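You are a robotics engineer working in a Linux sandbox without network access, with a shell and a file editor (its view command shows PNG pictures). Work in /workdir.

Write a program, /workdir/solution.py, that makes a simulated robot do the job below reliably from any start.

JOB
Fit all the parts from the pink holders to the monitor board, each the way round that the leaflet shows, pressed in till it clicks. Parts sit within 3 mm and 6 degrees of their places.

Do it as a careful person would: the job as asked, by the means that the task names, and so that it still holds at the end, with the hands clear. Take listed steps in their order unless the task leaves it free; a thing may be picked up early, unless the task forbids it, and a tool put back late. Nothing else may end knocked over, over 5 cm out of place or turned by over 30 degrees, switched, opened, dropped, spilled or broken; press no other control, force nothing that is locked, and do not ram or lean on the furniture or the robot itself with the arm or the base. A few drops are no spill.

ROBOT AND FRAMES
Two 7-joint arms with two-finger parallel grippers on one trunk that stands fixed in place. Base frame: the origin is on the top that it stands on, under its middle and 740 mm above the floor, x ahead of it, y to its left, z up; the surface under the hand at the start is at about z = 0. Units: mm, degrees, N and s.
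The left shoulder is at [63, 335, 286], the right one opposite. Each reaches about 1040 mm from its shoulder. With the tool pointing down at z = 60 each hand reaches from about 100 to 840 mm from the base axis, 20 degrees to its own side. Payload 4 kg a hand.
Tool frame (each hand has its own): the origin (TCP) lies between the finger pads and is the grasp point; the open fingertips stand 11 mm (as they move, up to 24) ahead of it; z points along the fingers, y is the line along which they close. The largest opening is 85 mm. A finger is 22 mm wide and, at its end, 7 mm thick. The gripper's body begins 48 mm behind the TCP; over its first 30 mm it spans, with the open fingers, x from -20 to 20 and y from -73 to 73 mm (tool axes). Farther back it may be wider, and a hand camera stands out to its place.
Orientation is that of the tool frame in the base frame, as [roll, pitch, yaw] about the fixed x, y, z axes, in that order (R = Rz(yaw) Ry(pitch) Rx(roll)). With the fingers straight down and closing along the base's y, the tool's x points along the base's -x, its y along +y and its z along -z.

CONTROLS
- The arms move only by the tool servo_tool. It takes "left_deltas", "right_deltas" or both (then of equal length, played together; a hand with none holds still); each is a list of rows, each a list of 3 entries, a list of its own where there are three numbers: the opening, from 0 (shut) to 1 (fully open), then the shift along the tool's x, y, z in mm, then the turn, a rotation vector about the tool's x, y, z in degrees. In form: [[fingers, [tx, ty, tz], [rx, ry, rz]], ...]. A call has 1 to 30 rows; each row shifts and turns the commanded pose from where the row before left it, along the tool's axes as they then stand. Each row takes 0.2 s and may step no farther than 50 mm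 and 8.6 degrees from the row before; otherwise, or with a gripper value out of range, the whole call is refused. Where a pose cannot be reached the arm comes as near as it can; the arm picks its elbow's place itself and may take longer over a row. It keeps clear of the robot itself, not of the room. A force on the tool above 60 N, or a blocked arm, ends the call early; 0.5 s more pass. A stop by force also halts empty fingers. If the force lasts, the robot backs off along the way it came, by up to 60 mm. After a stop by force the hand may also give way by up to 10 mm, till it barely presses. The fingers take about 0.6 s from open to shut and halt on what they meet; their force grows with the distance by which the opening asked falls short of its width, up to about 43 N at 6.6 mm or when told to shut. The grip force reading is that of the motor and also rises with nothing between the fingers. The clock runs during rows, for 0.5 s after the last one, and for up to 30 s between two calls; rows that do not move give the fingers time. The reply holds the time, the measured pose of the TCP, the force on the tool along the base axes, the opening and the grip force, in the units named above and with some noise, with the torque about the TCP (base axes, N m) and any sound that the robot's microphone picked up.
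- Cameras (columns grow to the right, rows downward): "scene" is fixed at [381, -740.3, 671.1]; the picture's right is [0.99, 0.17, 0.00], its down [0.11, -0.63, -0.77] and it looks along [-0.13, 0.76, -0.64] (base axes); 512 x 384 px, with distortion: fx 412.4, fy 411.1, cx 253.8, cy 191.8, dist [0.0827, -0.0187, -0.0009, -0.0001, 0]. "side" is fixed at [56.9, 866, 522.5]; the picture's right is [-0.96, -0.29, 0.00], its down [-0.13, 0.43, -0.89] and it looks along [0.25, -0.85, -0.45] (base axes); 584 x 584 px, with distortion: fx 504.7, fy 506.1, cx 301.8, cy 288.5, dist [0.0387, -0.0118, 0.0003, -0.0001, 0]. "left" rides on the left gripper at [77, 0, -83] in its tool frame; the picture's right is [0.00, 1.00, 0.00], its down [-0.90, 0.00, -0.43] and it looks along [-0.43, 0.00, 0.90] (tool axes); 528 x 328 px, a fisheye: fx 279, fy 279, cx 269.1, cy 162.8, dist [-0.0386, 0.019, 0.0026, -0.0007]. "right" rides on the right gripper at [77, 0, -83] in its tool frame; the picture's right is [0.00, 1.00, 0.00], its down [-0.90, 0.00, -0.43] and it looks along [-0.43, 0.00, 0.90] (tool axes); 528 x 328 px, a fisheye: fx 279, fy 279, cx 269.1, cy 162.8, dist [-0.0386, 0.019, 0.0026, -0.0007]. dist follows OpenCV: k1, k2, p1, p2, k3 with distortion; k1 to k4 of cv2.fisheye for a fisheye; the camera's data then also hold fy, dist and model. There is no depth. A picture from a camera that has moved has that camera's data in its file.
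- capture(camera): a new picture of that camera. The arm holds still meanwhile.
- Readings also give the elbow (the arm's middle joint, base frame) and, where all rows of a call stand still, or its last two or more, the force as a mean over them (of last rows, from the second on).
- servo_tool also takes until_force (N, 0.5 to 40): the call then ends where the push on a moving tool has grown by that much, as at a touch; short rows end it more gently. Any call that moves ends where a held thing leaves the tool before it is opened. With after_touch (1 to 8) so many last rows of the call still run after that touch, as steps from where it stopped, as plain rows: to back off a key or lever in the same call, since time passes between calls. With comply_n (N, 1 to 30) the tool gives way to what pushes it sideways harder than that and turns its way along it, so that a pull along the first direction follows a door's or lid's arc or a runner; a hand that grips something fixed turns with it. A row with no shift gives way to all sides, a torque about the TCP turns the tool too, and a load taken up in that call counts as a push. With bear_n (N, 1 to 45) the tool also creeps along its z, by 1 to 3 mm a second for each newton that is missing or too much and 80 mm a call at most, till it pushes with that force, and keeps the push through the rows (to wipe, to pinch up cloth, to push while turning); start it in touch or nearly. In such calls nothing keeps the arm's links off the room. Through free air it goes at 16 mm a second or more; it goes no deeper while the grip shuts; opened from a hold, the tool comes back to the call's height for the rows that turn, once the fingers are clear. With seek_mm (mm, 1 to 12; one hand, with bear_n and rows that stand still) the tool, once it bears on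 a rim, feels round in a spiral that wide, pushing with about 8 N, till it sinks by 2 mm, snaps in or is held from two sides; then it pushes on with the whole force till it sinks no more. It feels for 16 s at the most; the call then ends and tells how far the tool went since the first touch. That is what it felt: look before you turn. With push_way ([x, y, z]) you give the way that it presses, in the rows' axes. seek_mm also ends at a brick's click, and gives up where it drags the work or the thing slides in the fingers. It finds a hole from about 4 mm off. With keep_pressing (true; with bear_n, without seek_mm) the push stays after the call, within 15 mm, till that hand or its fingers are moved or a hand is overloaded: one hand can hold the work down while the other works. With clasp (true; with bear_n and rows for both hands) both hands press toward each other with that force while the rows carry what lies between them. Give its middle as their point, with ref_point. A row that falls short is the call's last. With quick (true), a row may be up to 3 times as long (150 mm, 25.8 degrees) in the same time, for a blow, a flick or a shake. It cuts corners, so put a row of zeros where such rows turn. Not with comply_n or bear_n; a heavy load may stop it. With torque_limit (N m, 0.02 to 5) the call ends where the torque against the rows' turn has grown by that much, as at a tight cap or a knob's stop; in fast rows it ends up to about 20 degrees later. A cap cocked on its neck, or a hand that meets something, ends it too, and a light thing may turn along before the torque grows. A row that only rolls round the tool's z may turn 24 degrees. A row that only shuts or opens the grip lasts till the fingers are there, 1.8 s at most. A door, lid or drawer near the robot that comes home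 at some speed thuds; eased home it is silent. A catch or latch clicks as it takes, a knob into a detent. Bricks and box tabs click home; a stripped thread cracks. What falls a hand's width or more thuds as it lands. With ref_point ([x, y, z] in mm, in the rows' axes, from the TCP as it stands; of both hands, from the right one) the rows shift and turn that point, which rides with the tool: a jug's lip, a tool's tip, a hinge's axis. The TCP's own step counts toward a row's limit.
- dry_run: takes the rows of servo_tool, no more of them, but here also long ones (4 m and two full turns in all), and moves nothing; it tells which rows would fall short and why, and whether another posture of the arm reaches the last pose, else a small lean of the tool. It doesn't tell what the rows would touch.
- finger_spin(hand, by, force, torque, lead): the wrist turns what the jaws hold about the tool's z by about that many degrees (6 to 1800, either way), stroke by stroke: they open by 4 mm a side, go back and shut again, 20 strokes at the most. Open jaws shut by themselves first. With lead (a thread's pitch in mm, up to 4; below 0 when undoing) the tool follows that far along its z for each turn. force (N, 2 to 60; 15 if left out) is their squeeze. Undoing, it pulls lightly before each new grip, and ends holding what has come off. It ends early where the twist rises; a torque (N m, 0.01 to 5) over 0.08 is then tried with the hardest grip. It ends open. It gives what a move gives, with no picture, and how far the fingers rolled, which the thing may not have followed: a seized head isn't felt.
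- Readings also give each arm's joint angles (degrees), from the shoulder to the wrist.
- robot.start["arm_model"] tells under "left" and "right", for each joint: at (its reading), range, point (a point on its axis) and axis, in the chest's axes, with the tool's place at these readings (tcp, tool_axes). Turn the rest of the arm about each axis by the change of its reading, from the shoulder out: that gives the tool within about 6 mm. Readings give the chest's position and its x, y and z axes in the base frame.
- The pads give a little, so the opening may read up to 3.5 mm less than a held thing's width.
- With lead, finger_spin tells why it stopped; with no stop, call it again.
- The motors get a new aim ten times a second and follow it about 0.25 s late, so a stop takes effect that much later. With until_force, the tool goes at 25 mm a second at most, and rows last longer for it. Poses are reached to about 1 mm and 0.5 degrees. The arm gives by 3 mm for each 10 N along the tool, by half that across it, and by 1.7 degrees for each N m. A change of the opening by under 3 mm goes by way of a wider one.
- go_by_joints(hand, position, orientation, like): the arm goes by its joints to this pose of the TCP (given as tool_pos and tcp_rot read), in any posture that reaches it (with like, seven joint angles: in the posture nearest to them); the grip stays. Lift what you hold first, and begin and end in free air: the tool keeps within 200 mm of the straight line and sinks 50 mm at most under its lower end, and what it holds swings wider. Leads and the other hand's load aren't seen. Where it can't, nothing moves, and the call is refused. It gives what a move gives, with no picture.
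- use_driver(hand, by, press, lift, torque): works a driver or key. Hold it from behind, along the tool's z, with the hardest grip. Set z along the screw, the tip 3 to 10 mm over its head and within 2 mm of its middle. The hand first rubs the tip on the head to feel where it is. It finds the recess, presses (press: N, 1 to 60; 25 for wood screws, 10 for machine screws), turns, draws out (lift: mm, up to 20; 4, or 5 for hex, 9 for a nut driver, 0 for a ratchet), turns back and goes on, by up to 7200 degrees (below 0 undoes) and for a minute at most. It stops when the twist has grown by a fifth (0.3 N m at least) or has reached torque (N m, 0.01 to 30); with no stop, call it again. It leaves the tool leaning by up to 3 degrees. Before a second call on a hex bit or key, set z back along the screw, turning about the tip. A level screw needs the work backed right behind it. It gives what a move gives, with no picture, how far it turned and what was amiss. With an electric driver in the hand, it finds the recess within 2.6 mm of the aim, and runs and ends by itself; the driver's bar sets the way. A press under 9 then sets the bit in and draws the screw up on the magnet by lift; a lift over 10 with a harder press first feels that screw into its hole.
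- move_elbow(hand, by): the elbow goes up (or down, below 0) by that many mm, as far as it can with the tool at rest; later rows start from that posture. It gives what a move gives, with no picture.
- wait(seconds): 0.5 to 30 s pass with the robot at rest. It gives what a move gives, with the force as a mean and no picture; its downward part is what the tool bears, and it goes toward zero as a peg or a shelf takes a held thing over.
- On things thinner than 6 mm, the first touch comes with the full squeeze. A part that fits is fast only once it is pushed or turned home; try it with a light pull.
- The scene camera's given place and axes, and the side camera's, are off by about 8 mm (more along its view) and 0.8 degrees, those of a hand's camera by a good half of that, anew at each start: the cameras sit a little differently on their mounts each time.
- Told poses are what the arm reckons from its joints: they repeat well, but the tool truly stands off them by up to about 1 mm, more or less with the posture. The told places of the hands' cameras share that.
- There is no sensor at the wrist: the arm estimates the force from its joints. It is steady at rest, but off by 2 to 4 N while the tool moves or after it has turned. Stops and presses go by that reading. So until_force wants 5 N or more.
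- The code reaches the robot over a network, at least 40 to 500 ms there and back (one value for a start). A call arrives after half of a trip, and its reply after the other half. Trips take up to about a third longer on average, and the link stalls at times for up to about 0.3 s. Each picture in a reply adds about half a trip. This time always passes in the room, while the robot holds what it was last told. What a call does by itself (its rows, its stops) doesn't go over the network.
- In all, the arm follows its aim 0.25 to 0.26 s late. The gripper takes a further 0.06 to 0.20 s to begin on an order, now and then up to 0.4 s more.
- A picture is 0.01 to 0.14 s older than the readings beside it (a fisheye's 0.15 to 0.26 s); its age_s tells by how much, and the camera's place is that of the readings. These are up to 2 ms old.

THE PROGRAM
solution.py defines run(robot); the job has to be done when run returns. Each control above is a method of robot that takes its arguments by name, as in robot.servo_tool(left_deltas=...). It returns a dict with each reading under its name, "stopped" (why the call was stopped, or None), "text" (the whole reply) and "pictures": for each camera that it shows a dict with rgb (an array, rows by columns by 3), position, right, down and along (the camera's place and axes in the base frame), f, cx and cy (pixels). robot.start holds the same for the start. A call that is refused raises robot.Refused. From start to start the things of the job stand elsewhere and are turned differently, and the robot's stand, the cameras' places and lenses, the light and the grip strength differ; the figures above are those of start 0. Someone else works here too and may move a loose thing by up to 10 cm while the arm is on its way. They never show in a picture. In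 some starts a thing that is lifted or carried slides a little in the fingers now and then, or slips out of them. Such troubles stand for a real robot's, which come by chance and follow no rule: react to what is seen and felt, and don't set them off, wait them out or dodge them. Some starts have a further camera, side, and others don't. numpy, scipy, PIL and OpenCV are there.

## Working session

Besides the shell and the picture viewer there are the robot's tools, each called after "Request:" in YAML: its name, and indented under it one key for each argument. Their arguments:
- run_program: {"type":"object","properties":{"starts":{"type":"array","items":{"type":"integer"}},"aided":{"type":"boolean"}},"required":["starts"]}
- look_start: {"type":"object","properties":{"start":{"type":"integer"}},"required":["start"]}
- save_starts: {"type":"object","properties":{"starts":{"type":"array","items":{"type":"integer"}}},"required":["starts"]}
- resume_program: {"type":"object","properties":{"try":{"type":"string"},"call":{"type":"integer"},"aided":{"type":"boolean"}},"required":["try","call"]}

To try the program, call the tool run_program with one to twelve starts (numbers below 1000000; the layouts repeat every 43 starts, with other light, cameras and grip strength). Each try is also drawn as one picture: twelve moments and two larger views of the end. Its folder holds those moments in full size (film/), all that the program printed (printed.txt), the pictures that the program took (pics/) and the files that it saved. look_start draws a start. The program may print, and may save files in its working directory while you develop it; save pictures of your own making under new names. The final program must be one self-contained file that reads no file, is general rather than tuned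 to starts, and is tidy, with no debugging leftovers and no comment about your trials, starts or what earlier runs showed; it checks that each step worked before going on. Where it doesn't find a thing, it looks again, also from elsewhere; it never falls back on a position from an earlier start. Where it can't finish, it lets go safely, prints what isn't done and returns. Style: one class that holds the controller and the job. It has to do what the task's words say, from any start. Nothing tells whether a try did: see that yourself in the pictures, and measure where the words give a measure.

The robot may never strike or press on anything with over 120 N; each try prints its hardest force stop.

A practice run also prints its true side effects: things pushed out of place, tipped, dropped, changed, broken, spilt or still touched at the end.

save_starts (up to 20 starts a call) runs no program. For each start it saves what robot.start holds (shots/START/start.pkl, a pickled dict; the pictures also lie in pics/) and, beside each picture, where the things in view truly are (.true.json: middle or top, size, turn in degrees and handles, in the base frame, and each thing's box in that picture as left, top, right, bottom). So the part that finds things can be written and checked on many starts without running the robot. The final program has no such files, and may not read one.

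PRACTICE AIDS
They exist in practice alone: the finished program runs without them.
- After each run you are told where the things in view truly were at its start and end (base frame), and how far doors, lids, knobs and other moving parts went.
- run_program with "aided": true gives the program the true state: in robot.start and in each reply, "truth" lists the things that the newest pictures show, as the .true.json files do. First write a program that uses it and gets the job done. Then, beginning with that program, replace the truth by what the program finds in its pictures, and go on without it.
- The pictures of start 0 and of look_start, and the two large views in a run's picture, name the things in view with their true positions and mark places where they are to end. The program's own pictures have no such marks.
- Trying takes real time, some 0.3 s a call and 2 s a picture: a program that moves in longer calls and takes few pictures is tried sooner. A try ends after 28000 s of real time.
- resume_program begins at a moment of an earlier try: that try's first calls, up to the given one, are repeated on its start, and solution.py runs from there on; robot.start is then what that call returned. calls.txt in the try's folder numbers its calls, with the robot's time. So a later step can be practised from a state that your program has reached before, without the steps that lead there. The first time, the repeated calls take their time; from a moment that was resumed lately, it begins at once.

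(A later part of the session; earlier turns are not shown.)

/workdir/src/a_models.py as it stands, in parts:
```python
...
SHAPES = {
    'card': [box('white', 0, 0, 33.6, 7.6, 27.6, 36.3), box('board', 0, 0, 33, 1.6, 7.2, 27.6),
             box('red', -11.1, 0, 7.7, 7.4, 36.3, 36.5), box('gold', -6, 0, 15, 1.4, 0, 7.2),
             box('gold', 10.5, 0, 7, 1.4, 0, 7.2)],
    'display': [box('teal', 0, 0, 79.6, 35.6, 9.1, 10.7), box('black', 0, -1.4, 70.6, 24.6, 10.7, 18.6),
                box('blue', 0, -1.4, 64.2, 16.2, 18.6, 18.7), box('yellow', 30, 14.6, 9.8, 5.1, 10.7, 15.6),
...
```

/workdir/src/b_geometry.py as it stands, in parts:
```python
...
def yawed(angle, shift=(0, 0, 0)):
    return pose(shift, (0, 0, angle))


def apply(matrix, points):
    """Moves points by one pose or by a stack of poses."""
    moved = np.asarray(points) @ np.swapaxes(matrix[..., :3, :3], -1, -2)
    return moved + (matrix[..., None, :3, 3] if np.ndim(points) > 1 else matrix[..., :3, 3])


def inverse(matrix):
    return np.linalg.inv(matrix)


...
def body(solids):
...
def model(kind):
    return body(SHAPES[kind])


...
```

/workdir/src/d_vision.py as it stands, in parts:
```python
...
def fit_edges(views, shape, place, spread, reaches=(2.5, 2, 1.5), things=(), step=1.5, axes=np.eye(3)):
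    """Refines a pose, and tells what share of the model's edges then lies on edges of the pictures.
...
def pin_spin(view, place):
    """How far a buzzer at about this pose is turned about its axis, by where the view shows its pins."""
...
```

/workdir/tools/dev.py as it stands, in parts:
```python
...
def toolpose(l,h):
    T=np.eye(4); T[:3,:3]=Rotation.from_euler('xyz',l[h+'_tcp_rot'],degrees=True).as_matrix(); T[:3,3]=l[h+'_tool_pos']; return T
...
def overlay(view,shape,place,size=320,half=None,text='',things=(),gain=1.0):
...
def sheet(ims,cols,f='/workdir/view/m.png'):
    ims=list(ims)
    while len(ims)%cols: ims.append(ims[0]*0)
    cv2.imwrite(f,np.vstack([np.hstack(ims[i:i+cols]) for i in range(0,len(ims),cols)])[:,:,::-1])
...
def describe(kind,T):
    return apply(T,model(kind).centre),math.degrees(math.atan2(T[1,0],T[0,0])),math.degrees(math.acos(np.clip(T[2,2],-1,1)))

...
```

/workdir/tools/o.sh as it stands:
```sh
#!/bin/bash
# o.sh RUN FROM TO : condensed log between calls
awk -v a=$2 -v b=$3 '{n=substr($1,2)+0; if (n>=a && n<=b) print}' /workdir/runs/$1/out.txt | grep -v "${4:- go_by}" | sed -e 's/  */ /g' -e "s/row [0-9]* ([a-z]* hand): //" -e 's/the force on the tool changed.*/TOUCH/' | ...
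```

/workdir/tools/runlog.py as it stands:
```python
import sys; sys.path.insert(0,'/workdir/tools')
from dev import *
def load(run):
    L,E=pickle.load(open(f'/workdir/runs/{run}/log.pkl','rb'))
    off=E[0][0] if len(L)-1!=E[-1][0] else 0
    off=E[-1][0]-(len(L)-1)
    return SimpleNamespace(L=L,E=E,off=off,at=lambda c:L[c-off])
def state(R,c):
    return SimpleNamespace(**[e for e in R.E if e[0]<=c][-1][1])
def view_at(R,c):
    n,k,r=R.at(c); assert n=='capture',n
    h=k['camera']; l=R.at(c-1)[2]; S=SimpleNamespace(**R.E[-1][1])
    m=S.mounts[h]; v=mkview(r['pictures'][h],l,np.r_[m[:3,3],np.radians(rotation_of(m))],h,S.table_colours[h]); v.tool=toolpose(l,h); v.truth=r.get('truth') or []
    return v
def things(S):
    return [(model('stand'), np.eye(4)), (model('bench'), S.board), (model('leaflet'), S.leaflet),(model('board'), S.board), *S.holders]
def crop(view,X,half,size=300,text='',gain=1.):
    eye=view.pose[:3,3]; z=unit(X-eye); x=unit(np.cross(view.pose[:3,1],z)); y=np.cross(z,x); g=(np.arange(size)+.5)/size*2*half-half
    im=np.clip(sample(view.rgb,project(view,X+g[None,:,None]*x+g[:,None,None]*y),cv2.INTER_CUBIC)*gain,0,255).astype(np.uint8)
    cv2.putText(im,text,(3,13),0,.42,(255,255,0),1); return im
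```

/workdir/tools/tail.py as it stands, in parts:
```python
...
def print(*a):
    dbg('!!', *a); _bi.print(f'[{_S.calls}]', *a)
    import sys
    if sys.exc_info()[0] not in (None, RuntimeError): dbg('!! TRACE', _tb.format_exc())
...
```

```bash
cd /workdir; for s in 0 11; do grep -E "=====|!!|press|choose|real" runs/020_start$s/out.txt | grep -v "TRACE" | sed -e 's/  */ /g' | cut -c1-150; done
```

```text
[0] ===== 0 card real 1 s
[71] choose_grip direct True right cost 0.6 w 8 lean 0.0 tilts 0 0 open 22.0 tip [-0. 0. 25.] to [361.5 50.3 17.6] 0.2s
[92] press True off [-0. 0.2 -1.5] 5.6s
[94] ===== 1 card real 181 s
[105] choose_grip direct True right cost 1.1 w 8 lean 0.0 tilts 0 0 open 22.0 tip [-0. 0. 31.] to [334. 51.2 17.6] 0.3s
[124] press True off [ 0.9 0.5 -1.7] 7.1s
[126] ===== 2 card real 231 s
[137] choose_grip direct True left cost 1.3 w 8 lean 0.0 tilts 0 0 open 22.0 tip [-0. 0. 31.] to [306.1 51.2 17.6] 0.5s
[158] press True off [ 0.4 -0.1 -0.3] 6.5s
[160] ===== 3 display real 277 s
[172] choose_grip direct True left cost 0.9 w 36 lean 0.0 tilts 0 0 open 50.0 tip [0. 0. 2.2] to [398.6 114.3 17.6] 0.2s
[181] !! display: the fingers missed it
[181] ===== 3 display real 303 s
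[193] !! display: it is not where it was
[193] ===== 3 display real 316 s
[236] choose_grip direct True left cost 1.9 w 80 lean -15.0 tilts 16 15 open 85.0 tip [-0. -1.1 5.4] to [399.4 114.4 17.6] 0.3s
[256] press True off [-1. -0.5 -0.2] 7.6s
[258] ===== 4 controller real 447 s
[268] choose_grip direct True left cost 1.2 w 52 lean 0.0 tilts 0 0 open 66.0 tip [0. 0. 2.1] to [352.4 126.7 17.6] 0.6s
[287] press True off [ 0.2 -0.1 0.2] 6.9s
[289] ===== 5 clock real 493 s
[301] choose_grip direct True right cost 2.5 w 34 lean -15.0 tilts 14 15 open 48.0 tip [0. 1.1 4.1] to [397.6 -35. 17.6] 0.4s
[321] press True off [-0.2 -1. 0.8] 7.1s
[323] ===== 6 buzzer real 540 s
[334] choose_grip direct True right cost 1.3 w 22 lean 0.0 tilts 0 0 open 37.0 tip [ 0.9 0. 12. ] to [398.5 9.3 17.6] 2.6s
[361] press False off [0.7 2.5 7. ] 27.1s
[363] !! buzzer: something is in the way
[363] ===== 6 buzzer real 626 s
[413] choose_grip direct True left cost 1.3 w 22 lean 0.0 tilts 0 0 open 37.0 tip [ 0.9 0. 12. ] to [399.8 9.6 17.6] 2.5s
[444] press True off [0.4 0.2 0.4] 29.3s
[446] ===== 7 knob real 788 s
[458] choose_grip direct True right cost 1.1 w 20 lean 0.0 tilts 0 0 open 34.0 tip [0. 0. 1.9] to [398.4 48.5 25.4] 0.9s
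[475] press True off [0.1 0.2 0.3] 4.4s
[477] ===== 8 relay real 835 s
[487] choose_grip direct True right cost 0.7 w 15 lean 0.0 tilts 0 0 open 30.0 tip [ 0. 0. 10.4] to [355.4 0.5 17.6] 0.2s
[507] press True off [-0.6 -2.4 -2.2] 30.4s
[509] ===== 9 relay real 907 s
[520] choose_grip direct True left cost 0.6 w 15 lean 0.0 tilts 0 0 open 30.0 tip [ 0. 0. 10.4] to [313.7 1.5 17.6] 0.2s
[541] press True off [-1.4 0.2 1.1] 27.7s
[543] ===== 10 red fuse real 973 s
[555] choose_grip direct False right cost 2.7 w 18 lean 90.0 tilts 0 0 open 33.0 tip [-0. -1. 12.8] to [150.5 250. 2. ] 2.2s
[570] ===== 10 red fuse real 1017 s
[582] choose_grip direct True left cost 7.3 w 18 lean -30.0 tilts 60 30 open 33.0 tip [-0. -8.3 9.6] to [354.2 -39. 17.6] 1.0s
[605] press True off [ 0.2 -0.1 0.2] 6.7s
[607] ===== 11 yellow fuse real 1072 s
[618] choose_grip direct False right cost 6.8 w 18 lean 127.5 tilts 38 38 open 27.0 tip [ 0. 5.7 15.1] to [202.5 107. 2. ] 1.9s
[631] !! yellow fuse: it slipped out of the fingers
[631] ===== 11 yellow fuse real 1105 s
[641] choose_grip direct False left cost 6.5 w 18 lean -67.5 tilts 22 23 open 23.0 tip [-0. -3.8 4.2] to [ 332.2 -325.7 2. ] 2.0s
[658] ===== 11 yellow fuse real 1140 s
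[668] choose_grip direct True left cost 7.5 w 18 lean -30.0 tilts 60 30 open 33.0 tip [-0. -8.3 9.6] to [311.3 -37.9 17.6] 0.9s
[691] press True off [-0.2 -0.2 0.1] 11.4s
[693] ===== 12 orange plug real 1202 s
[704] choose_grip direct True left cost 0.8 w 12 lean 0.0 tilts 0 0 open 27.0 tip [1. 0. 9.3] to [303.9 102.6 17.6] 0.3s
[723] press True off [-0.2 0.1 -0.1] 12.2s
[725] ===== 13 green plug real 1264 s
[736] choose_grip direct True right cost 0.6 w 12 lean 0.0 tilts 0 0 open 27.0 tip [0. 0. 9.3] to [303. 142.5 17.6] 0.2s
[748] !! green plug: it slipped out of the fingers
[748] ===== 13 green plug real 1292 s
[758] choose_grip direct False left cost 4.4 w 23 lean 150.0 tilts 28 62 open 31.0 tip [ 0. 4.9 16.6] to [192.8 -38.1 5.7] 2.3s
[775] ===== 13 green plug real 1334 s
[776] !! green plug: the arm finds no way
[776] ===== 13 green plug real 1336 s
[776] !! green plug: the arm finds no way
[776] ===== 13 green plug real 1337 s
[776] !! green plug: the arm finds no way
[776] ===== 13 green plug real 1339 s
[776] !! green plug: the arm finds no way
[776] ===== 13 green plug real 1340 s
[776] !! green plug: the arm finds no way
[776] ===== 13 green plug real 1341 s
[776] !! green plug: the arm finds no way
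[776] ===== 13 green plug real 1342 s
[776] !! green plug: the arm finds no way
[776] ===== 13 green plug real 1343 s
[776] !! green plug: the arm finds no way
[776] ===== 13 green plug real 1344 s
[776] !! green plug: the arm finds no way
[776] ===== 13 green plug real 1345 s
[776] !! green plug: the arm finds no way
[776] !! parking the left hand: the arm finds no way
[776] !! Not fitted: green plug.
[776] real 1347 s {'go_by_joints': [212, 433.3], 'wait': [151, 85.1], 'capture': [151, 120.0], 'servo_tool': [262, 483.3]}
[0] ===== 0 card real 1 s
[72] choose_grip direct True right cost 0.6 w 8 lean 0.0 tilts 0 0 open 22.0 tip [-0. 0. 25.] to [311.5 0.9 17.6] 0.2s
[95] press True off [-0.1 1.9 2.9] 8.3s
[97] ===== 1 card real 182 s
[107] choose_grip direct True right cost 1.0 w 8 lean 0.0 tilts 0 0 open 22.0 tip [-0. 0. 25.] to [283.6 0.9 17.6] 0.3s
[126] press True off [-0.5 -0.8 -1. ] 6.5s
[128] ===== 2 card real 221 s
[139] choose_grip direct True left cost 1.0 w 8 lean 7.5 tilts 7 8 open 22.0 tip [ 1.2 -0. 24. ] to [255.6 0.8 17.6] 0.4s
[160] press True off [-0.1 1.6 0.2] 10.1s
[162] ===== 3 display real 270 s
[172] choose_grip direct True left cost 1.1 w 36 lean -7.5 tilts 7 8 open 50.0 tip [0.7 0. 3.8] to [349.9 65.2 17.6] 0.3s
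[191] press True off [0.3 0.8 2.3] 16.2s
[193] ===== 4 controller real 327 s
[205] choose_grip direct True right cost 1.4 w 52 lean 0.0 tilts 0 0 open 66.0 tip [-0. -0. 2.1] to [301.8 76.9 17.6] 0.5s
[225] press True off [-0.4 -0.6 0.5] 13.6s
[227] ===== 5 clock real 383 s
[238] choose_grip direct True right cost 2.6 w 34 lean 0.0 tilts 29 0 open 48.0 tip [-0. -0. 8.2] to [347.9 -84.1 17.6] 0.5s
[259] press True off [-0.2 -1.1 0. ] 11.4s
[261] ===== 6 buzzer real 435 s
[271] choose_grip direct True left cost 1.3 w 22 lean 0.0 tilts 0 0 open 37.0 tip [ 0.9 0. 12. ] to [349.2 -40.9 17.6] 1.0s
[304] press False off [-5.9 -5.7 -5.1] 24.8s
[314] press False off [ 2.2 2.1 -6. ] 15.0s
[321] press False off [-0.2 -1.7 -4.2] 6.5s
[328] press False off [ 0.1 -1.2 -3. ] 6.6s
[329] !! buzzer: it does not click in
[329] ===== 6 buzzer real 562 s
[345] choose_grip direct True left cost 4.9 w 22 lean -30.0 tilts 60 30 open 37.0 tip [-1.3 0. 16.5] to [352.4 -36.2 17.6] 5.3s
[355] !! buzzer: it slipped out of the fingers
[355] ===== 6 buzzer real 608 s
[365] choose_grip direct False left cost 3.4 w 22 lean -75.0 tilts 20 41 open 31.0 tip [ 2.3 0. 16.8] to [ 497.3 -259.5 0.6] 24.2s
[374] !! buzzer: it slipped out of the fingers
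[374] ===== 6 buzzer real 665 s
[384] choose_grip direct False left cost 3.7 w 22 lean -67.5 tilts 28 32 open 31.0 tip [-0.3 0. 7.3] to [445.2 385.5 0.6] 16.9s
[399] ===== 6 buzzer real 724 s
[409] choose_grip direct True left cost 2.1 w 22 lean -15.0 tilts 21 15 open 37.0 tip [ 6.2 0. 14. ] to [352.7 -36.2 17.6] 4.8s
[437] press True off [-0.5 -0.3 -0.2] 5.6s
[439] ===== 7 knob real 786 s
[450] choose_grip direct True right cost 1.0 w 20 lean 0.0 tilts 0 0 open 34.0 tip [0. 0. 1.9] to [352.1 4. 25.4] 0.8s
[470] press True off [ 0.1 -0.2 0. ] 4.6s
[472] ===== 8 relay real 835 s
[482] choose_grip direct False right cost 1.2 w 23 lean 75.0 tilts 15 15 open 37.0 tip [-0. -2.5 19.6] to [ 331.9 -381.6 7.5] 7.0s
[491] !! relay: it slipped out of the fingers
[491] ===== 8 relay real 867 s
[501] choose_grip direct True left cost 3.6 w 23 lean -30.0 tilts 60 30 open 37.0 tip [ 0. 3.6 11. ] to [308.3 -45.4 17.6] 0.2s
[523] press True off [-3. 0.5 0.4] 24.9s
[525] ===== 9 relay real 937 s
[537] choose_grip direct True left cost 0.6 w 15 lean 0.0 tilts 0 0 open 30.0 tip [ 0. 0. 10.4] to [267. -45.4 17.6] 0.2s
[558] press True off [-0. -0.1 -1.3] 10.7s
[560] ===== 10 red fuse real 990 s
[573] choose_grip direct False left cost 5.9 w 18 lean -127.5 tilts 37 38 open 33.0 tip [-0. -5.7 23.3] to [444.8 390.7 2. ] 2.2s
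[591] ===== 10 red fuse real 1033 s
[602] choose_grip direct True right cost 7.3 w 18 lean -30.0 tilts 60 30 open 33.0 tip [-0. -8.3 9.6] to [309.3 -84.2 17.6] 1.0s
[625] press True off [ 0.2 0.3 -0.1] 11.7s
[627] ===== 11 yellow fuse real 1090 s
[640] choose_grip direct True left cost 7.7 w 18 lean -30.0 tilts 60 30 open 33.0 tip [-0. -8.3 9.6] to [268. -85.9 17.6] 1.1s
[664] press True off [-0.1 -0.3 -0.6] 13.1s
[666] ===== 12 orange plug real 1158 s
[679] choose_grip direct True right cost 0.8 w 13 lean 0.0 tilts 0 0 open 27.0 tip [0. 0. 9.3] to [256.6 56.2 17.6] 0.2s
[701] press True off [-0.8 -0.2 -1.2] 12.8s
[703] ===== 13 green plug real 1218 s
[714] choose_grip direct True right cost 0.7 w 12 lean 0.0 tilts 0 0 open 27.0 tip [0. 0. 9.3] to [255.8 95.6 17.6] 0.2s
[733] press True off [0.1 1.5 0.6] 23.3s
[735] ===== review
[748] ===== 3 display real 1301 s
[790] ===== review
[802] ===== 3 display real 1381 s
[844] ===== review
[858] !! Not fitted: display.
[858] real 1464 s {'go_by_joints': [237, 438.0], 'wait': [171, 95.9], 'capture': [171, 134.2], 'servo_tool': [276, 550.1]}
```

View /workdir/runs/020_start11/film.png

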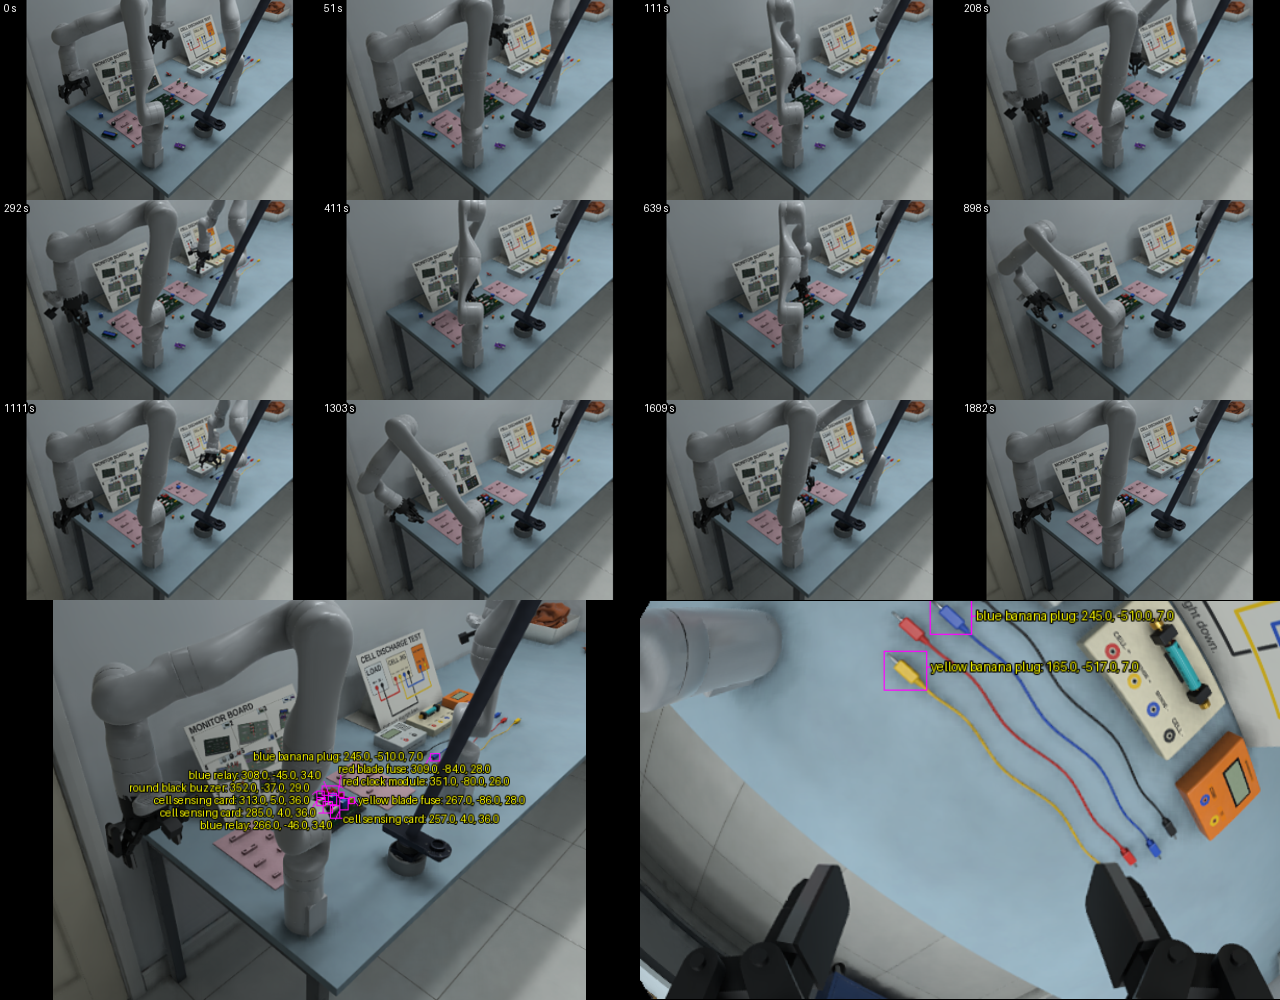

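```bash
cd /workdir && tools/o.sh 020_start11 180 193; tools/o.sh 020_start11 745 790 | grep -v servo | cut -c1-170
```

```text
[180] servo l t 381.9 [335.2, 368.6, 94.6] F [0.3, 0.1, -2.2] op 36.0 10.2 [-0.02, 0.17, -1.57] 
[183] track display q 1.12 e 0.63 [351. 64.9 76.7] yaw -89.9 tilt 1 | err [ 0. 0.9 -0.3] yaw -90.0 tilt 1 moved [0.1 0.6 0.3] [-0.5 -0.7 0. ] 0.3s
[183] refit_board [305.5 5.8 -1.1] [0.61, 0.13, -0.19] 0.1s
[184] servo l {'until_force': 7} t 392.5 [348.6, 68.5, 56.2] F [-1.8, -0.3, 0.3] op 36.0 10.0 
[185] servo l t 394.3 [348.6, 68.4, 56.2] F [-1.5, -0.6, -0.6] op 36.0 25.3 [-1.67, -0.63, -0.4] 
[187] track display q 1.07 e 0.60 [349.4 66. 38.6] yaw -90.4 tilt 0 | err [0.4 1. 0.6] yaw -90.0 tilt 0 moved [0. 0.2 0.3] [ 0.2 0.1 -0.1] 0.3s
[187] refit_board [305.7 4.9 -0.7] [0.55, -0.14, -0.07] 0.1s
[188] servo l t 397.1 [348.5, 66.7, 54.2] F [-2.4, -1.4, -0.4] op 36.0 25.7 [-2.53, -1.13, -0.38] 
[188] seated [348.8 67.2 44.1] off [-0.3 -0.5 10.1] [0.1 0.1 0.1]
[189] servo l {'until_force': 6} t 398.9 [348.8, 67.5, 51.9] F [0.5, 0.2, 1.0] op 36.0 25.6 TOUCH
[190] servo l {'bear_n': 9, 'push_way': [0.12, -0.01, 0.99]} t 401.1 [348.7, 67.8, 50.9] F [0.1, 4.1, 9.4] op 36.0 25.5 [-0.58, 2.93, 7.89] 
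[191] servo l {'bear_n': 11, 'push_way': [0.12, -0.01, 0.99], 'seek_mm': 3} t 411.2 [349.1, 68.0, 46.4] F [2.7, 0.8, 0.6] op 36.0 25.3 [1.83, 0.98, 8.22] [0.1, 0.1, -4.3] HEARD snap it sank and bears 
[191] press True off [0.3 0.8 2.3] 16.2s
[192] servo l t 413.0 [349.0, 68.0, 46.3] F [2.9, 0.6, 0.5] op 49.6 0.1 [2.8, 0.56, 0.57] 
[193] servo l t 415.2 [348.6, 68.3, 90.1] F [-0.3, 1.3, 0.2] op 49.6 0.0 [0.02, 1.41, 0.09] 
[193] ===== 4 controller real 327 s
[748] refit_board [307.1 8.3 0.2] [0.12, -0.07, 1.23] 0.4s
[748] track card q 0.74 e 0.59 [313.2 4.3 36.3] yaw -88.0 tilt 1 | err [ 0.2 -0.7 0.3] yaw -89.0 tilt 1 moved [-0.2 -0. 0.4] [0.1 1.4 0.8] 0.2s
[748] track card q 0.72 e 0.57 [285.5 3.8 36.3] yaw -89.1 tilt 2 | err [ 0.5 -0.2 0.3] yaw -89.0 tilt 1 moved [-0.3 0.3 0.4] [ 0.7 1.9 -0.4] 0.2s
[748] track card q 0.82 e 0.63 [257.3 3.3 36.1] yaw -88.6 tilt 2 | err [ 0.3 -0.7 0.1] yaw -89.0 tilt 2 moved [-0.4 0.1 0.2] [-0. -1.6 0.2] 0.2s
[748] track display q 1.17 e 0.76 [349.8 68.5 29.5] yaw -88.8 tilt 1 | err [-0.2 -0.5 0.5] yaw -89.0 tilt 0 moved [0.7 0. 2.5] [0.5 0.1 0. ] 0.4s
[748] track controller q 1.14 e 0.59 [301.4 79.6 28.3] yaw -88.8 tilt 0 | err [ 0.4 -0.4 1.3] yaw -89.0 tilt 1 moved [ 0.5 -0.1 1.9] [-0.4 0.1 0. ] 0.2s
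[748] track clock q 1.28 e 0.71 [351. -80.4 26.8] yaw -88.8 tilt 1 | err [ 0. -0.4 0.8] yaw -89.0 tilt 0 moved [ 0.6 -0. 1.1] [-0.3 1.1 -0. ] 0.3s
[748] track buzzer q 1.16 e 0.65 [352.2 -37.1 28.4] yaw -88.8 tilt 0 | err [ 0.2 -0.1 -0.6] yaw 91.0 tilt 1 moved [0.3 0.1 0.4] [ 0. -0.2 0. ] 0.2s
[748] track knob q 0.89 e 0.67 [351.3 3. 33.8] yaw 106.2 tilt 0 | err [ 0.3 -0. -0.2] yaw -163.0 tilt 0 moved [-0.2 0. 0.2] [0.2 0.3 0. ] 0.2s
[748] track relay q 1.08 e 0.65 [308.2 -45.4 33.7] yaw -88.9 tilt 1 | err [ 0.2 -0.4 -0.3] yaw -89.0 tilt 2 moved [-0.3 -0.1 -0.2] [-0. -1.4 -0.2] 0.2s
[748] track relay q 1.08 e 0.69 [266.4 -46.4 33.2] yaw -90.0 tilt 1 | err [ 0.4 -0.4 -0.8] yaw -90.0 tilt 1 moved [-0.2 0.1 -0.7] [-0.5 -1.3 -1.2] 0.2s
[748] track red fuse q 0.71 e 0.64 [309.4 -84.6 27.3] yaw 91.6 tilt 1 | err [ 0.4 -0.6 -0.7] yaw -89.0 tilt 1 moved [ 0.1 -0.2 0.2] [-0.2 0.9 0.4] 0.1s
[748] track yellow fuse q 0.69 e 0.58 [267. -86.4 26.9] yaw -89.7 tilt 1 | err [ 0. -0.4 -1.1] yaw 91.0 tilt 0 moved [ 0.8 -0.1 -0.2] [ 0.6 -0.1 -1. ] 0.1s
[748] track orange plug q 0.85 e 0.66 [255.5 55.5 28. ] yaw 91.8 tilt 3 | err [-0.5 0.5 0. ] yaw -89.0 tilt 0 moved [ 0.3 0.6 -0.8] [ 2.3 -1.1 0.5] 0.2s
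[748] track green plug q 0.72 e 0.61 [255.1 95.7 29.1] yaw -88.9 tilt 1 | err [ 0.1 -0.3 0.1] yaw -88.0 tilt 0 moved [-0.5 -0.1 0.3] [-0.4 1.4 -0.2] 0.2s
[748] ===== 3 display real 1301 s
[781] refit_board [307.3 9.2 -0.2] [-0.18, -0.29, 1.16] 0.6s
[781] fit_part display q 0.22 e 0.22 [394.3 445.1 17.8] yaw 164.0 tilt 90 | err [ 44.3 376.1 -11.2] yaw -89.0 tilt 0 0.6s
[781] fit_part display q 0.38 e 0.38 [351. 62.2 15.2] yaw 93.0 tilt 15 | err [ 1. -6.8 -13.8] yaw -89.0 tilt 0 1.5s
[781] fit_part display q 0.70 e 0.59 [349.4 69.3 29. ] yaw 91.6 tilt 13 | err [-0.6 0.3 -0. ] yaw -89.0 tilt 0 1.5s
[781] fit_part display q 0.15 e 0.09 [691.7 277.2 16.4] yaw -70.7 tilt 117 | err [341.7 208.2 -12.6] yaw -89.0 tilt 0 0.4s
[781] fit_part display q 0.27 e 0.28 [448.7 441.6 39.8] yaw 106.8 tilt 90 | err [ 98.7 372.6 10.8] yaw -89.0 tilt 0 0.7s
[781] spot_part display q 0.70 e 0.59 [349.4 69.3 29. ] yaw 91.6 tilt 13 | err [-0.6 0.3 -0. ] yaw -89.0 tilt 0 6.2s
[781] survey leaflet [471.9 24.8] holders [array([306. , 236.8]), array([ 305.1, -227.6])] parts 1 47.9s
[790] refit_board [307. 8.7 -0.7] [-0.02, -0.34, 1.29] 0.3s
[790] fit_part display q 1.17 e 0.78 [349.9 68.9 28.9] yaw -88.9 tilt 0 | err [-0.1 -0.1 -0.1] yaw -89.0 tilt 0 1.8s
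[790] ===== review
```

```bash
cd /workdir && tools/o.sh 020_start0 172 194; tools/o.sh 020_start0 736 776 XXX | cut -c1-170 | head -70
```

```text
[172] fit_part display q 1.19 e 0.75 [542.8 356.8 9.3] yaw 75.8 tilt 0 | err [-0.2 -1.2 -0.7] yaw 76.0 tilt 0 1.0s
[172] choose_grip direct True left cost 0.9 w 36 lean 0.0 tilts 0 0 open 50.0 tip [0. 0. 2.2] to [398.6 114.3 17.6] 0.2s
[173] servo l t 393.5 [566.4, 415.3, 95.2] F [0.2, 1.0, -4.4] op 50.3 0.0 [-0.38, 1.55, -4.95] 
[177] track display q 1.41 e 0.74 [543.3 357.4 9.3] yaw 75.6 tilt 0 | err [ 0.3 -0.6 -0.7] yaw 76.0 tilt 0 moved [ 0.7 -0.4 -0. ] [ 0. -0. -0.1] 0.4s
[178] servo l {'until_force': 7} t 410.8 [543.8, 356.8, 56.6] F [-2.4, -1.9, 0.8] op 50.3 0.0 
[179] servo l {'until_force': 7} t 413.0 [543.4, 358.2, 24.6] F [0.7, 0.6, -3.6] op 50.3 0.0 
[180] servo l t 415.0 [543.4, 358.2, 24.6] F [1.4, 0.5, -2.7] op 32.5 0.0 [1.16, 0.26, -2.74] 
[181] servo l t 416.8 [543.4, 358.3, 24.6] F [1.0, 2.4, -3.1] op 50.3 0.1 [1.16, 1.3, -2.63] 
[181] !! display: the fingers missed it
[181] ===== 3 display real 303 s
[182] servo l t 420.2 [543.2, 358.5, 88.5] F [1.3, 1.9, -2.3] op 50.3 0.1 [1.48, 1.82, -2.28] 
[183] servo l t 422.2 [543.2, 358.5, 88.4] F [0.4, 1.9, -3.0] op 85.2 0.1 [0.61, 1.8, -3.02] 
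[193] fit_part display q -0.15 e 0.09 [564.6 366.8 39.8] yaw 84.9 tilt 90 | err [-11.4 -37.2 30.8] yaw 76.0 tilt 31 0.8s
[193] !! display: it is not where it was
[193] ===== 3 display real 316 s
[736] fit_part green plug q 1.25 e 0.75 [ 481.8 -214.1 16.3] yaw 80.8 tilt 0 | err [-0.2 -1.1 -0.7] yaw -99.0 tilt 0 0.9s
[736] choose_grip direct True right cost 0.6 w 12 lean 0.0 tilts 0 0 open 27.0 tip [0. 0. 9.3] to [303. 142.5 17.6] 0.2s
[737] go_by l t 1674.4 [582.3, 102.1, 288.0] F [0.3, 1.3, 1.4] op 84.8 0.0 [ 36 36 11 61 5 82 -76]
[738] go_by l t 1678.3 [179.9, 600.3, 319.9] F [-2.2, 1.9, -1.9] op 84.8 0.1 [ 6 -7 66 107 7 76 -122]
[739] servo r t 1680.5 [180.4, -599.8, 320.0] F [0.1, 1.7, 0.3] op 27.2 0.0 [0.73, 1.33, 0.02] 
[740] go_by r t 1683.6 [476.2, -365.8, 243.0] F [-0.4, -0.7, -1.4] op 27.2 0.0 [ 16 18 21 99 2 62 -115]
[741] go_by r t 1685.4 [482.0, -214.2, 90.5] F [-0.2, 0.3, -1.4] op 27.2 0.0 [ 15 33 0 106 1 41 -115]
[743] track green plug q 1.02 e 0.55 [ 482.3 -214.3 16.3] yaw 81.0 tilt 0 | err [ 0.3 -1.3 -0.7] yaw -99.0 tilt 0 moved [-0.1 -0.5 0. ] [-0. -0. 0.3] 0.1s
[744] servo r {'until_force': 7} t 1688.6 [481.8, -214.3, 69.0] F [-0.6, -2.3, -0.1] op 27.2 0.0 
[745] servo r {'until_force': 7} t 1690.8 [482.3, -214.0, 38.5] F [0.8, 2.0, 1.9] op 27.2 0.1 
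[746] servo r t 1692.8 [482.4, -214.0, 38.6] F [0.4, 2.0, 1.4] op 12.4 17.3 [0.36, 1.85, 1.1] 
[747] servo r t 1695.3 [482.9, -214.9, 101.4] F [0.0, 1.4, 1.5] op 12.4 16.9 [0.5, 1.48, 1.34] 
[748] go_by r t 1700.0 [425.9, -5.4, 100.6] F [0.5, 0.9, -0.7] op 9.2 0.1 ght hand): the held thing left the tool; the commanded pose is now the measured [ 37 38 -7 94 6 
[748] !! green plug: it slipped out of the fingers
[748] ===== 13 green plug real 1292 s
[749] servo r t 1703.7 [427.6, -7.5, 100.6] F [1.9, 1.2, -0.8] op 85.2 0.1 [1.62, 1.22, -0.75] 
[750] go_by r t 1705.0 [409.4, -66.8, 112.8] F [1.5, 1.2, 1.0] op 85.2 0.1 [ 37 31 0 105 0 44 -50]
[753] go_by r t 1708.5 [341.0, 68.9, 113.2] F [1.0, 2.2, -0.3] op 85.2 0.1 [ 47 37 -12 94 9 50 -46]
[756] go_by r t 1714.6 [317.3, 24.9, 112.9] F [0.9, 1.1, -0.4] op 85.2 0.0 [ 71 32 25 105 -18 47 -110]
[758] refit_board [354.4 55.2 -0.2] [0.37, -0.03, -0.18] 0.3s
[758] fit_part green plug q 1.09 e 0.55 [465.4 -31.8 11.3] yaw -56.1 tilt 178 | err [ 1.4 -0.8 -0.7] yaw -56.0 tilt 180 0.5s
[758] spot_part green plug q 1.09 e 0.55 [465.4 -31.8 11.3] yaw -56.1 tilt 178 | err [ 1.4 -0.8 -0.7] yaw -56.0 tilt 180 0.9s
[758] choose_grip direct False left cost 4.4 w 23 lean 150.0 tilts 28 62 open 31.0 tip [ 0. 4.9 16.6] to [192.8 -38.1 5.7] 2.3s
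[759] go_by r t 1721.0 [428.8, -149.7, 208.7] F [0.8, 2.6, 0.2] op 85.2 0.1 [ 56 20 36 105 -11 56 -113]
[760] go_by r t 1724.1 [180.1, -600.3, 319.8] F [0.3, 4.5, 0.2] op 85.2 0.0 [ 6 -7 66 107 6 76 -121]
[761] servo l t 1726.3 [179.9, 600.3, 319.9] F [0.7, 1.3, -4.9] op 31.6 0.0 [0.07, 1.3, -5.06] 
[762] go_by l t 1732.1 [482.2, 425.6, 305.6] F [0.3, 0.7, 2.0] op 31.6 0.0 [ 37 18 39 97 20 67 -26]
[763] go_by l t 1737.4 [452.0, -40.9, 92.5] F [0.9, -0.5, -1.1] op 31.6 0.1 [59 45 0 88 35 54 64]
[765] track green plug q 1.35 e 0.58 [465. -32.6 11.3] yaw -55.9 tilt 178 | err [ 1. -1.6 -0.7] yaw -56.0 tilt 180 moved [0.4 0.8 0. ] [ 0. 0. -0.1] 0.1s
[766] servo l {'until_force': 7} t 1741.2 [451.0, -42.0, 58.1] F [0.3, 0.8, -1.7] op 31.6 0.0 
[767] servo l {'until_force': 7} t 1743.4 [451.3, -42.2, 27.4] F [0.3, 1.8, 2.1] op 31.6 0.0 
[768] servo l t 1745.2 [451.3, -42.1, 27.3] F [-0.8, 1.1, 2.5] op 23.1 20.0 [-0.72, 1.11, 2.58] 
[769] servo l t 1747.8 [451.1, -41.9, 94.1] F [-2.0, 1.4, -0.8] op 23.1 20.5 [-1.51, 1.3, 0.23] 
[770] go_by l t 1754.2 [300.3, 129.6, 145.2] F [1.3, -1.8, 5.2] op 23.1 20.9 [ 40 15 0 124 0 41 -39]
[771] go_by l t 1763.1 [189.1, -40.1, 90.0] F [1.9, 3.2, 3.6] op 23.1 20.4 [ 88 62 -24 90 54 97 -169]
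[772] servo l {'until_force': 7} t 1766.3 [188.6, -40.9, 30.8] F [1.4, 1.1, 3.1] op 23.1 20.2 
[773] servo l {'until_force': 5} t 1768.8 [187.9, -39.7, 23.9] F [-1.9, 0.4, -3.2] op 23.1 20.3 TOUCH
[774] servo l t 1770.9 [187.9, -39.7, 24.0] F [-2.6, 0.4, -2.8] op 37.6 0.1 [-2.44, 0.53, -3.05] 
[775] servo l t 1773.5 [187.6, -39.8, 88.3] F [-2.2, -1.2, -4.7] op 37.6 0.0 [-2.32, -0.67, -4.53] 
[775] ===== 13 green plug real 1334 s
[776] servo l t 1776.6 [187.5, -39.8, 88.1] F [-2.2, -0.5, -2.7] op 84.8 0.0 [-2.29, -0.72, -3.22] 
[776] !! green plug: the arm finds no way
[776] ===== 13 green plug real 1336 s
[776] !! green plug: the arm finds no way
[776] ===== 13 green plug real 1337 s
[776] !! green plug: the arm finds no way
[776] ===== 13 green plug real 1339 s
[776] !! green plug: the arm finds no way
[776] ===== 13 green plug real 1340 s
[776] !! green plug: the arm finds no way
[776] ===== 13 green plug real 1341 s
[776] !! green plug: the arm finds no way
[776] ===== 13 green plug real 1342 s
[776] !! green plug: the arm finds no way
[776] ===== 13 green plug real 1343 s
[776] !! green plug: the arm finds no way
[776] ===== 13 green plug real 1344 s
[776] !! green plug: the arm finds no way
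[776] ===== 13 green plug real 1345 s
[776] !! green plug: the arm finds no way
[776] !! parking the left hand: the arm finds no way
[776] !! Not fitted: green plug.
[776] real 1347 s {'go_by_joints': [212, 433.3], 'wait': [151, 85.1], 'capture': [151, 120.0], 'servo_tool': [262, 483.3]}
```

```bash
cd /workdir && tools/o.sh 020_start0 338 364 | cut -c1-190; tools/o.sh 020_start0 420 445 | grep -E "pin_spin|track|seated|bear|press" | cut -c1-190;  tools/o.sh 020_start11 280 305 | grep -E "pin_spin|track|seated|bear|press"| cut -c1-190; tools/o.sh 020_start11 415 437 | grep -E "pin_spin|track|seated|bear|press"| cut -c1-190
```

```text
[338] track buzzer q 1.03 e 0.55 [179.5 122.9 10.3] yaw 35.6 tilt 0 | err [ 0.5 -0.1 -0.7] yaw 69.0 tilt 0 moved [-0.3 0.1 -0. ] [-0. -0. -0.] 0.1s
[339] servo r {'until_force': 7} t 750.9 [180.2, 123.6, 66.5] F [-0.8, -1.4, -0.4] op 37.2 0.2 
[340] servo r {'until_force': 7} t 753.1 [180.1, 123.1, 35.9] F [-0.4, -0.3, -0.3] op 37.2 0.1 
[341] servo r t 754.9 [180.1, 123.2, 36.0] F [-0.6, -0.4, -0.4] op 22.4 16.0 [-0.7, 0.07, -0.12] 
[342] servo r t 757.4 [180.9, 123.2, 103.6] F [-0.4, 1.1, -1.4] op 22.4 16.8 [-0.53, 1.4, -1.35] 
[348] pin_spin 26 0.2s
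[353] track buzzer q 1.26 e 0.70 [398.3 9.5 76.7] yaw -89.7 tilt 1 | err [ 1.3 0.5 -0.3] yaw -83.0 tilt 1 moved [-0.2 -0.4 -0.3] [0.9 0.3 0. ] 0.1s
[353] refit_board [355.9 55.4 -0.8] [0.62, -0.19, 0.11] 0.1s
[354] servo r {'until_force': 7} t 791.5 [399.8, 9.2, 65.7] F [1.5, -1.4, -0.1] op 22.4 16.5 
[355] servo r t 793.3 [399.7, 9.1, 65.6] F [1.3, -1.0, 0.1] op 22.4 40.9 [1.44, -1.27, 0.0] 
[357] track buzzer q 1.30 e 0.73 [399.2 9.5 39.4] yaw -89.6 tilt 0 | err [ 1.2 -0.5 -0.6] yaw -83.0 tilt 0 moved [ 0.3 -0.1 -0.2] [0.4 0. 0. ] 0.1s
[357] refit_board [355.9 55.1 -1. ] [0.32, -0.23, 0.13] 0.1s
[358] servo r t 796.0 [400.7, 9.2, 63.5] F [0.3, -0.3, 0.9] op 22.4 40.9 [0.38, -0.52, 0.43] 
[358] seated [400.6 9. 53.5] off [ 0.1 0.2 10. ] [ 0.1 0.1 -0.2]
[359] servo r {'until_force': 6} t 797.7 [400.5, 9.4, 62.3] F [0.6, 0.4, -0.6] op 22.4 41.3 TOUCH
[360] servo r {'bear_n': 9, 'push_way': [0.02, 0.02, 1.0]} t 799.9 [400.6, 9.8, 61.8] F [-3.7, -1.6, 7.7] op 22.4 41.0 [-3.39, -1.72, 8.28] 
[361] servo r {'bear_n': 11, 'push_way': [0.02, 0.02, 1.0], 'seek_mm': 3} t 816.7 [401.3, 11.5, 60.5] F [-4.3, -0.9, 6.6] op 22.4 41.5 [-1.91, -2.27, 7.13] [0.8, 1.7, -1.3] 
[361] press False off [0.7 2.5 7. ] 27.1s
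[362] servo r t 817.9 [400.5, 9.7, 61.5] F [-3.9, 0.7, -4.7] op 22.4 40.7 [-4.08, 1.34, -4.59] 
[363] servo r {'until_force': 7} t 818.9 [404.1, 7.5, 66.7] F [-1.1, 0.6, -0.2] op 22.4 41.3 
[363] !! buzzer: something is in the way
[363] ===== 6 buzzer real 626 s
[364] servo r t 820.7 [403.9, 7.7, 104.1] F [-0.9, 0.6, 1.6] op 22.4 40.7 [-0.65, 0.6, 1.19] 
[420] track buzzer q 1.29 e 0.75 [205. -15.6 10.3] yaw -122.2 tilt 0 | err [ 0. -0.6 -0.7] yaw 7.0 tilt 0 moved [ 1.2 -0.6 -0. ] [ 0. 0. -0.] 0.1s
[430] pin_spin 134 0.1s
[434] track buzzer q 1.20 e 0.61 [400.8 9.4 76.8] yaw -89.8 tilt 2 | err [ 0.8 -0.6 -0.2] yaw -95.0 tilt 1 moved [ 0.2 1.3 -0.2] [ 1.6 -1.5 -0. ] 0.1s
[438] track buzzer q 1.26 e 0.65 [398.2 9. 40.4] yaw -89.4 tilt 0 | err [ 0.2 -1. -0.6] yaw -95.0 tilt 2 moved [ 0.1 -0.1 -0.1] [-0.1 0.2 -0. ] 0.1s
[439] seated [398.3 9.4 54.5] off [-0. -0.9 9.1] [0.2 0.3 0.2]
[441] servo l {'bear_n': 9, 'push_way': [0.03, -0.0, 1.0]} t 998.8 [398.6, 8.8, 61.1] F [-2.7, 0.1, 9.2] op 22.8 40.3 [-2.6, 0.08, 8.13] 
[442] servo l {'bear_n': 11, 'push_way': [0.03, -0.0, 1.0], 'seek_mm': 3} t 1015.6 [398.7, 9.5, 58.7] F [-2.5, -8.7, 6.7] op 22.8 41.1 [-0.05, -0.49, 6.48] [0.2, 0.6, -2.3] 
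[443] servo l {'bear_n': 14, 'push_way': [0.03, -0.0, 1.0]} t 1017.9 [398.8, 9.7, 58.2] F [-2.4, -5.6, 13.5] op 22.8 41.6 [-2.07, -6.13, 13.48] 
[444] servo l {'bear_n': 18, 'push_way': [0.03, -0.0, 1.0]} t 1020.1 [398.7, 9.6, 54.9] F [-3.9, -5.0, 16.9] op 22.8 40.8 [-3.61, -4.9, 15.86] HEARD snap 
[444] press True off [0.4 0.2 0.4] 29.3s
[288] pin_spin 8 0.3s
[293] track buzzer q 1.21 e 0.73 [350. -40.2 77.3] yaw -89.8 tilt 3 | err [ 1. 0.8 -0.7] yaw 101.0 tilt 1 moved [-0.8 0.9 -0.5] [ 0.1 2.5 -0. ] 0.2s
[297] track buzzer q 1.26 e 0.75 [349.7 -41. 39.2] yaw -90.3 tilt 0 | err [ 0.7 -0. -0.8] yaw 100.0 tilt 3 moved [ 0.3 -0.4 -0.1] [-0.1 -0.2 -0. ] 0.1s
[298] seated [349. -40.7 54.4] off [-0.4 0.2 9.3] [-0.1 -0.1 0.2]
[300] servo l {'bear_n': 9, 'push_way': [0.04, 0.0, 1.0]} t 631.2 [348.3, -41.2, 61.1] F [-1.4, 0.2, 8.0] op 22.9 25.4 [-1.29, 0.78, 8.16] 
[301] servo l {'bear_n': 11, 'push_way': [0.04, 0.0, 1.0], 'seek_mm': 3} t 638.9 [342.6, -43.7, 54.1] F [1.3, -0.5, 0.2] op 22.9 25.5 [-0.88, 0.7, 8.46] [-5.9, -2.4, -7.2] it sank and bears 
[302] servo l {'bear_n': 14, 'push_way': [0.04, 0.0, 1.0]} t 641.0 [342.6, -44.4, 53.8] F [-1.7, 2.2, 14.2] op 22.9 25.2 [-1.42, 2.21, 13.34] 
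[303] servo l {'bear_n': 18, 'push_way': [0.04, 0.0, 1.0]} t 643.2 [342.7, -45.2, 52.7] F [-2.9, 2.5, 17.1] op 22.9 24.9 [-2.99, 2.75, 16.79] 
[304] servo l {'bear_n': 22, 'push_way': [0.04, 0.0, 1.0]} t 645.4 [343.1, -46.4, 49.3] F [-3.8, 1.7, 20.5] op 22.9 24.9 [-3.1, 2.01, 19.94] 
[304] press False off [-5.9 -5.7 -5.1] 24.8s
[426] pin_spin 90 0.1s
[430] track buzzer q 1.23 e 0.69 [351.8 -35.5 77.8] yaw -88.7 tilt 2 | err [ 0.8 0.5 -0.2] yaw 91.0 tilt 5 moved [-0.5 -1. 0.6] [-1.9 -0.3 0.1] 0.1s
[434] track buzzer q 1.21 e 0.63 [353.1 -36.3 39.9] yaw -88.9 tilt 1 | err [ 0.1 0.7 -1.1] yaw 91.0 tilt 3 moved [-0.1 0.2 -0.2] [ 0.2 0.4 -0.1] 0.1s
[435] seated [351.8 -36.5 54.7] off [-0.8 -0. 9.6] [-0.1 -0.3 -0.1]
[437] servo l {'bear_n': 9, 'push_way': [0.23, -0.0, 0.97]} t 975.0 [351.3, -36.8, 54.5] F [-3.9, 1.6, 9.8] op 22.9 26.1 [-2.86, 0.8, 6.75] HEARD snap 
[437] press True off [-0.5 -0.3 -0.2] 5.6s
```

```bash
cd /workdir && cat tools/dev.py; grep -n "pin_spin" runs/0*/out.txt
```

```text
import sys,glob,pickle,time; sys.path.insert(0,'/workdir/tools')
exec(''.join(open(f).read() for f in sorted(glob.glob('/workdir/src/[a-f]_*.py'))))
np.set_printoptions(precision=2,suppress=True,linewidth=170)
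CALS=pickle.load(open('/workdir/tools/cals.pkl','rb'))
KIND={'cell sensing card':'card','display module':'display','purple controller module':'controller','silver knob':'knob','round black buzzer':'buzzer','red clock module':'clock','blue relay':'relay','red blade fuse':'red fuse','yellow blade fuse':'yellow fuse','orange terminal plug':'orange plug','green terminal plug':'green plug'}
def toolpose(l,h):
    T=np.eye(4); T[:3,:3]=Rotation.from_euler('xyz',l[h+'_tcp_rot'],degrees=True).as_matrix(); T[:3,3]=l[h+'_tool_pos']; return T
def mkview(pic,l,cal,h=None,tc=None):
    T=np.eye(4); u,_,vt=np.linalg.svd(np.array([pic['right'],pic['down'],pic['along']]).T); T[:3,:3]=u@vt; T[:3,3]=pic['position']
    if h is None: h=min(SIDES,key=lambda h:np.linalg.norm(apply(toolpose(l,h),CAMERA)-T[:3,3]))
    t=table_colour(pic['rgb'])
    if t is None: t=tc
    gain=np.float32(np.array(MATERIALS['table'][0])/t); rgb=np.minimum(pic['rgb']*gain,255*gain.min())
    return SimpleNamespace(pose=T@pose(cal[:3],np.degrees(cal[3:])),rgb=rgb,smooth=np.sqrt(cv2.GaussianBlur(rgb,(0,0),0.5)+8),focal=np.array([pic['f'],pic['fy']]),centre=np.array([pic['cx'],pic['cy']]),dist=pic['dist'],fingers=(body(finger_solids(l[h+'_opening'])),toolpose(l,h)),table=t,hand=h)
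def overlay(view,shape,place,size=320,half=None,text='',things=(),gain=1.0):
    eye=view.pose[:3,3]; X=apply(place,shape.centre); half=half or np.linalg.norm(shape.size)/2+4
    z=unit(X-eye); x=unit(np.cross(view.pose[:3,1],z)); y=np.cross(z,x); g=(np.arange(size)+.5)/size*2*half-half
    P=X+g[None,:,None]*x+g[:,None,None]*y
    im=np.clip(sample(view.rgb,project(view,P),cv2.INTER_CUBIC)*gain,0,255).astype(np.uint8)
    le=apply(inverse(place),eye); pts,_=outline(shape,le,half/22); W=apply(place,pts); d=np.linalg.norm(W-eye,axis=1); r=unit(W-eye)
    ok=(cast(shape,le,r@place[:3,:3])[0]>d-.08)&(first_met(view,r,things)[0]>d-2)
    Q=eye+r*(np.linalg.norm(X-eye)/(r@z))[:,None]-X
    for q in Q[ok]:
        u,v=int((q@x+half)/2/half*size),int((q@y+half)/2/half*size)
        if 0<=u<size-1 and 0<=v<size-1: im[v:v+2,u:u+2]=(255,0,255)
    cv2.putText(im,text,(3,13),0,.42,(255,255,0),1)
    return im
def sheet(ims,cols,f='/workdir/view/m.png'):
    ims=list(ims)
    while len(ims)%cols: ims.append(ims[0]*0)
    cv2.imwrite(f,np.vstack([np.hstack(ims[i:i+cols]) for i in range(0,len(ims),cols)])[:,:,::-1])
def cases(runs):
    for r in runs:
        s=int(r.split('start')[1]); L=pickle.load(open(f'/workdir/runs/{r}/log.pkl','rb'))
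        E=[e for e in L if e[0].startswith('close')]
        for i in range(0,len(E),3):
            t=E[i][2]['target']
            if t['name'] not in KIND: continue
            h='left' if t['centre'][1]>30 else 'right'
            now=[u for e in E[i:i+3] for u in e[2]['truth'] if u['name']==t['name'] and np.linalg.norm(np.array(u['centre'])-t['centre'])<20]
            if not now: continue
            yield s,KIND[t['name']],now[0],[mkview(e[1],e[2],CALS[s,h],h) for e in E[i:i+3]],fixtures(L[-1][2])
def describe(kind,T):
    return apply(T,model(kind).centre),math.degrees(math.atan2(T[1,0],T[0,0])),math.degrees(math.acos(np.clip(T[2,2],-1,1)))

def fixtures(T):
    out={}
    B=[t for t in T if t['name']=='monitor main board'][0]
    for t in T:
        k={'monitor main board':'board','pink parts holder':'wide holder' if t['centre'][1]>B['centre'][1] else 'short holder'}.get(t['name'])
        if k and k not in out: out[k]=yawed(t['yaw'],np.array(t['centre'])*[1,1,0])
    return [(model(k),p) for k,p in out.items()]
def floors_at(things,c,r):
    g=np.dstack(np.meshgrid(*[np.arange(-r,r+1,2.)]*2)).reshape(-1,2); g=g[np.hypot(*g.T)<=r]+c[:2]
    H=np.zeros(len(g))
    for sh,p in things:
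        H=np.maximum(H,100-cast(sh,apply(inverse(p),np.c_[g,np.full(len(g),100)]),np.tile(-p[2,:3],(len(g),1)))[0])
    return sorted(set(H.round(1)))
runs/019_start30/out.txt:22:[100]    pin_spin 172 0.1s
runs/020_start0/out.txt:343:[348]    pin_spin 26 0.2s
runs/020_start0/out.txt:421:[430]    pin_spin 134 0.1s
runs/020_start11/out.txt:279:[288]    pin_spin 8 0.3s
runs/020_start11/out.txt:417:[426]    pin_spin 90 0.1s
```

```bash
cd /workdir && cat > x/pins.py <<'E'
from runlog import *
CASES=[('019_start30',99),('020_start0',None,348),('020_start0',None,430),('020_start11',None,288),('020_start11',None,426)]
out=[]
for case in CASES:
    R=load(case[0]); c=case[-1]
    while R.at(c)[0]!='capture': c-=1
    v=view_at(R,c); S=state(R,c); held=S.held
    l=R.at(c-1)[2]; place=toolpose(l,held.hand)@inverse(held.tool)
    # true spin from the next aim picture
    c2=c+1
    while R.at(c2)[0]!='capture': c2+=1
    S2=state(R,c2); P2=toolpose(R.at(c2-1)[2],held.hand)@inverse(held.tool)
    t=[t for t in R.at(c2)[2]['truth'] if 'buzzer' in t['name']][0]
    true=(t['yaw']-describe('buzzer',P2)[1])%180
    got=pin_spin(v,place)
    print(case,c,true,got)
    out.append((v,place,true))
pickle.dump(out,open('x/pins.pkl','wb'))
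ims=[]
for v,place,true in out:
    p=fit_edges([v], body(SHAPES['buzzer'][:1]), place, (2, 2, 2, 2, 2, 2), (6, 4, 2.5, 1.5))[0]
    ims.append(crop(v,apply(p,(0,0,8)),18,250))
for v,place,true in out:
    p=fit_edges([v], body(SHAPES['buzzer'][:1]), place, (2, 2, 2, 2, 2, 2), (6, 4, 2.5, 1.5))[0]
    ims.append(overlay(v,model('buzzer'),p@yawed(true),250,18))
sheet(ims,5)
E
tools/py x/pins.py
```

```text
('019_start30', 99) 99 171.88346243342315 172
('020_start0', None, 348) 347 32.67189344202467 26
('020_start0', None, 430) 429 128.8015813839686 134
('020_start11', None, 288) 287 18.830804273971182 8
('020_start11', None, 426) 425 89.74734539644606 90
```

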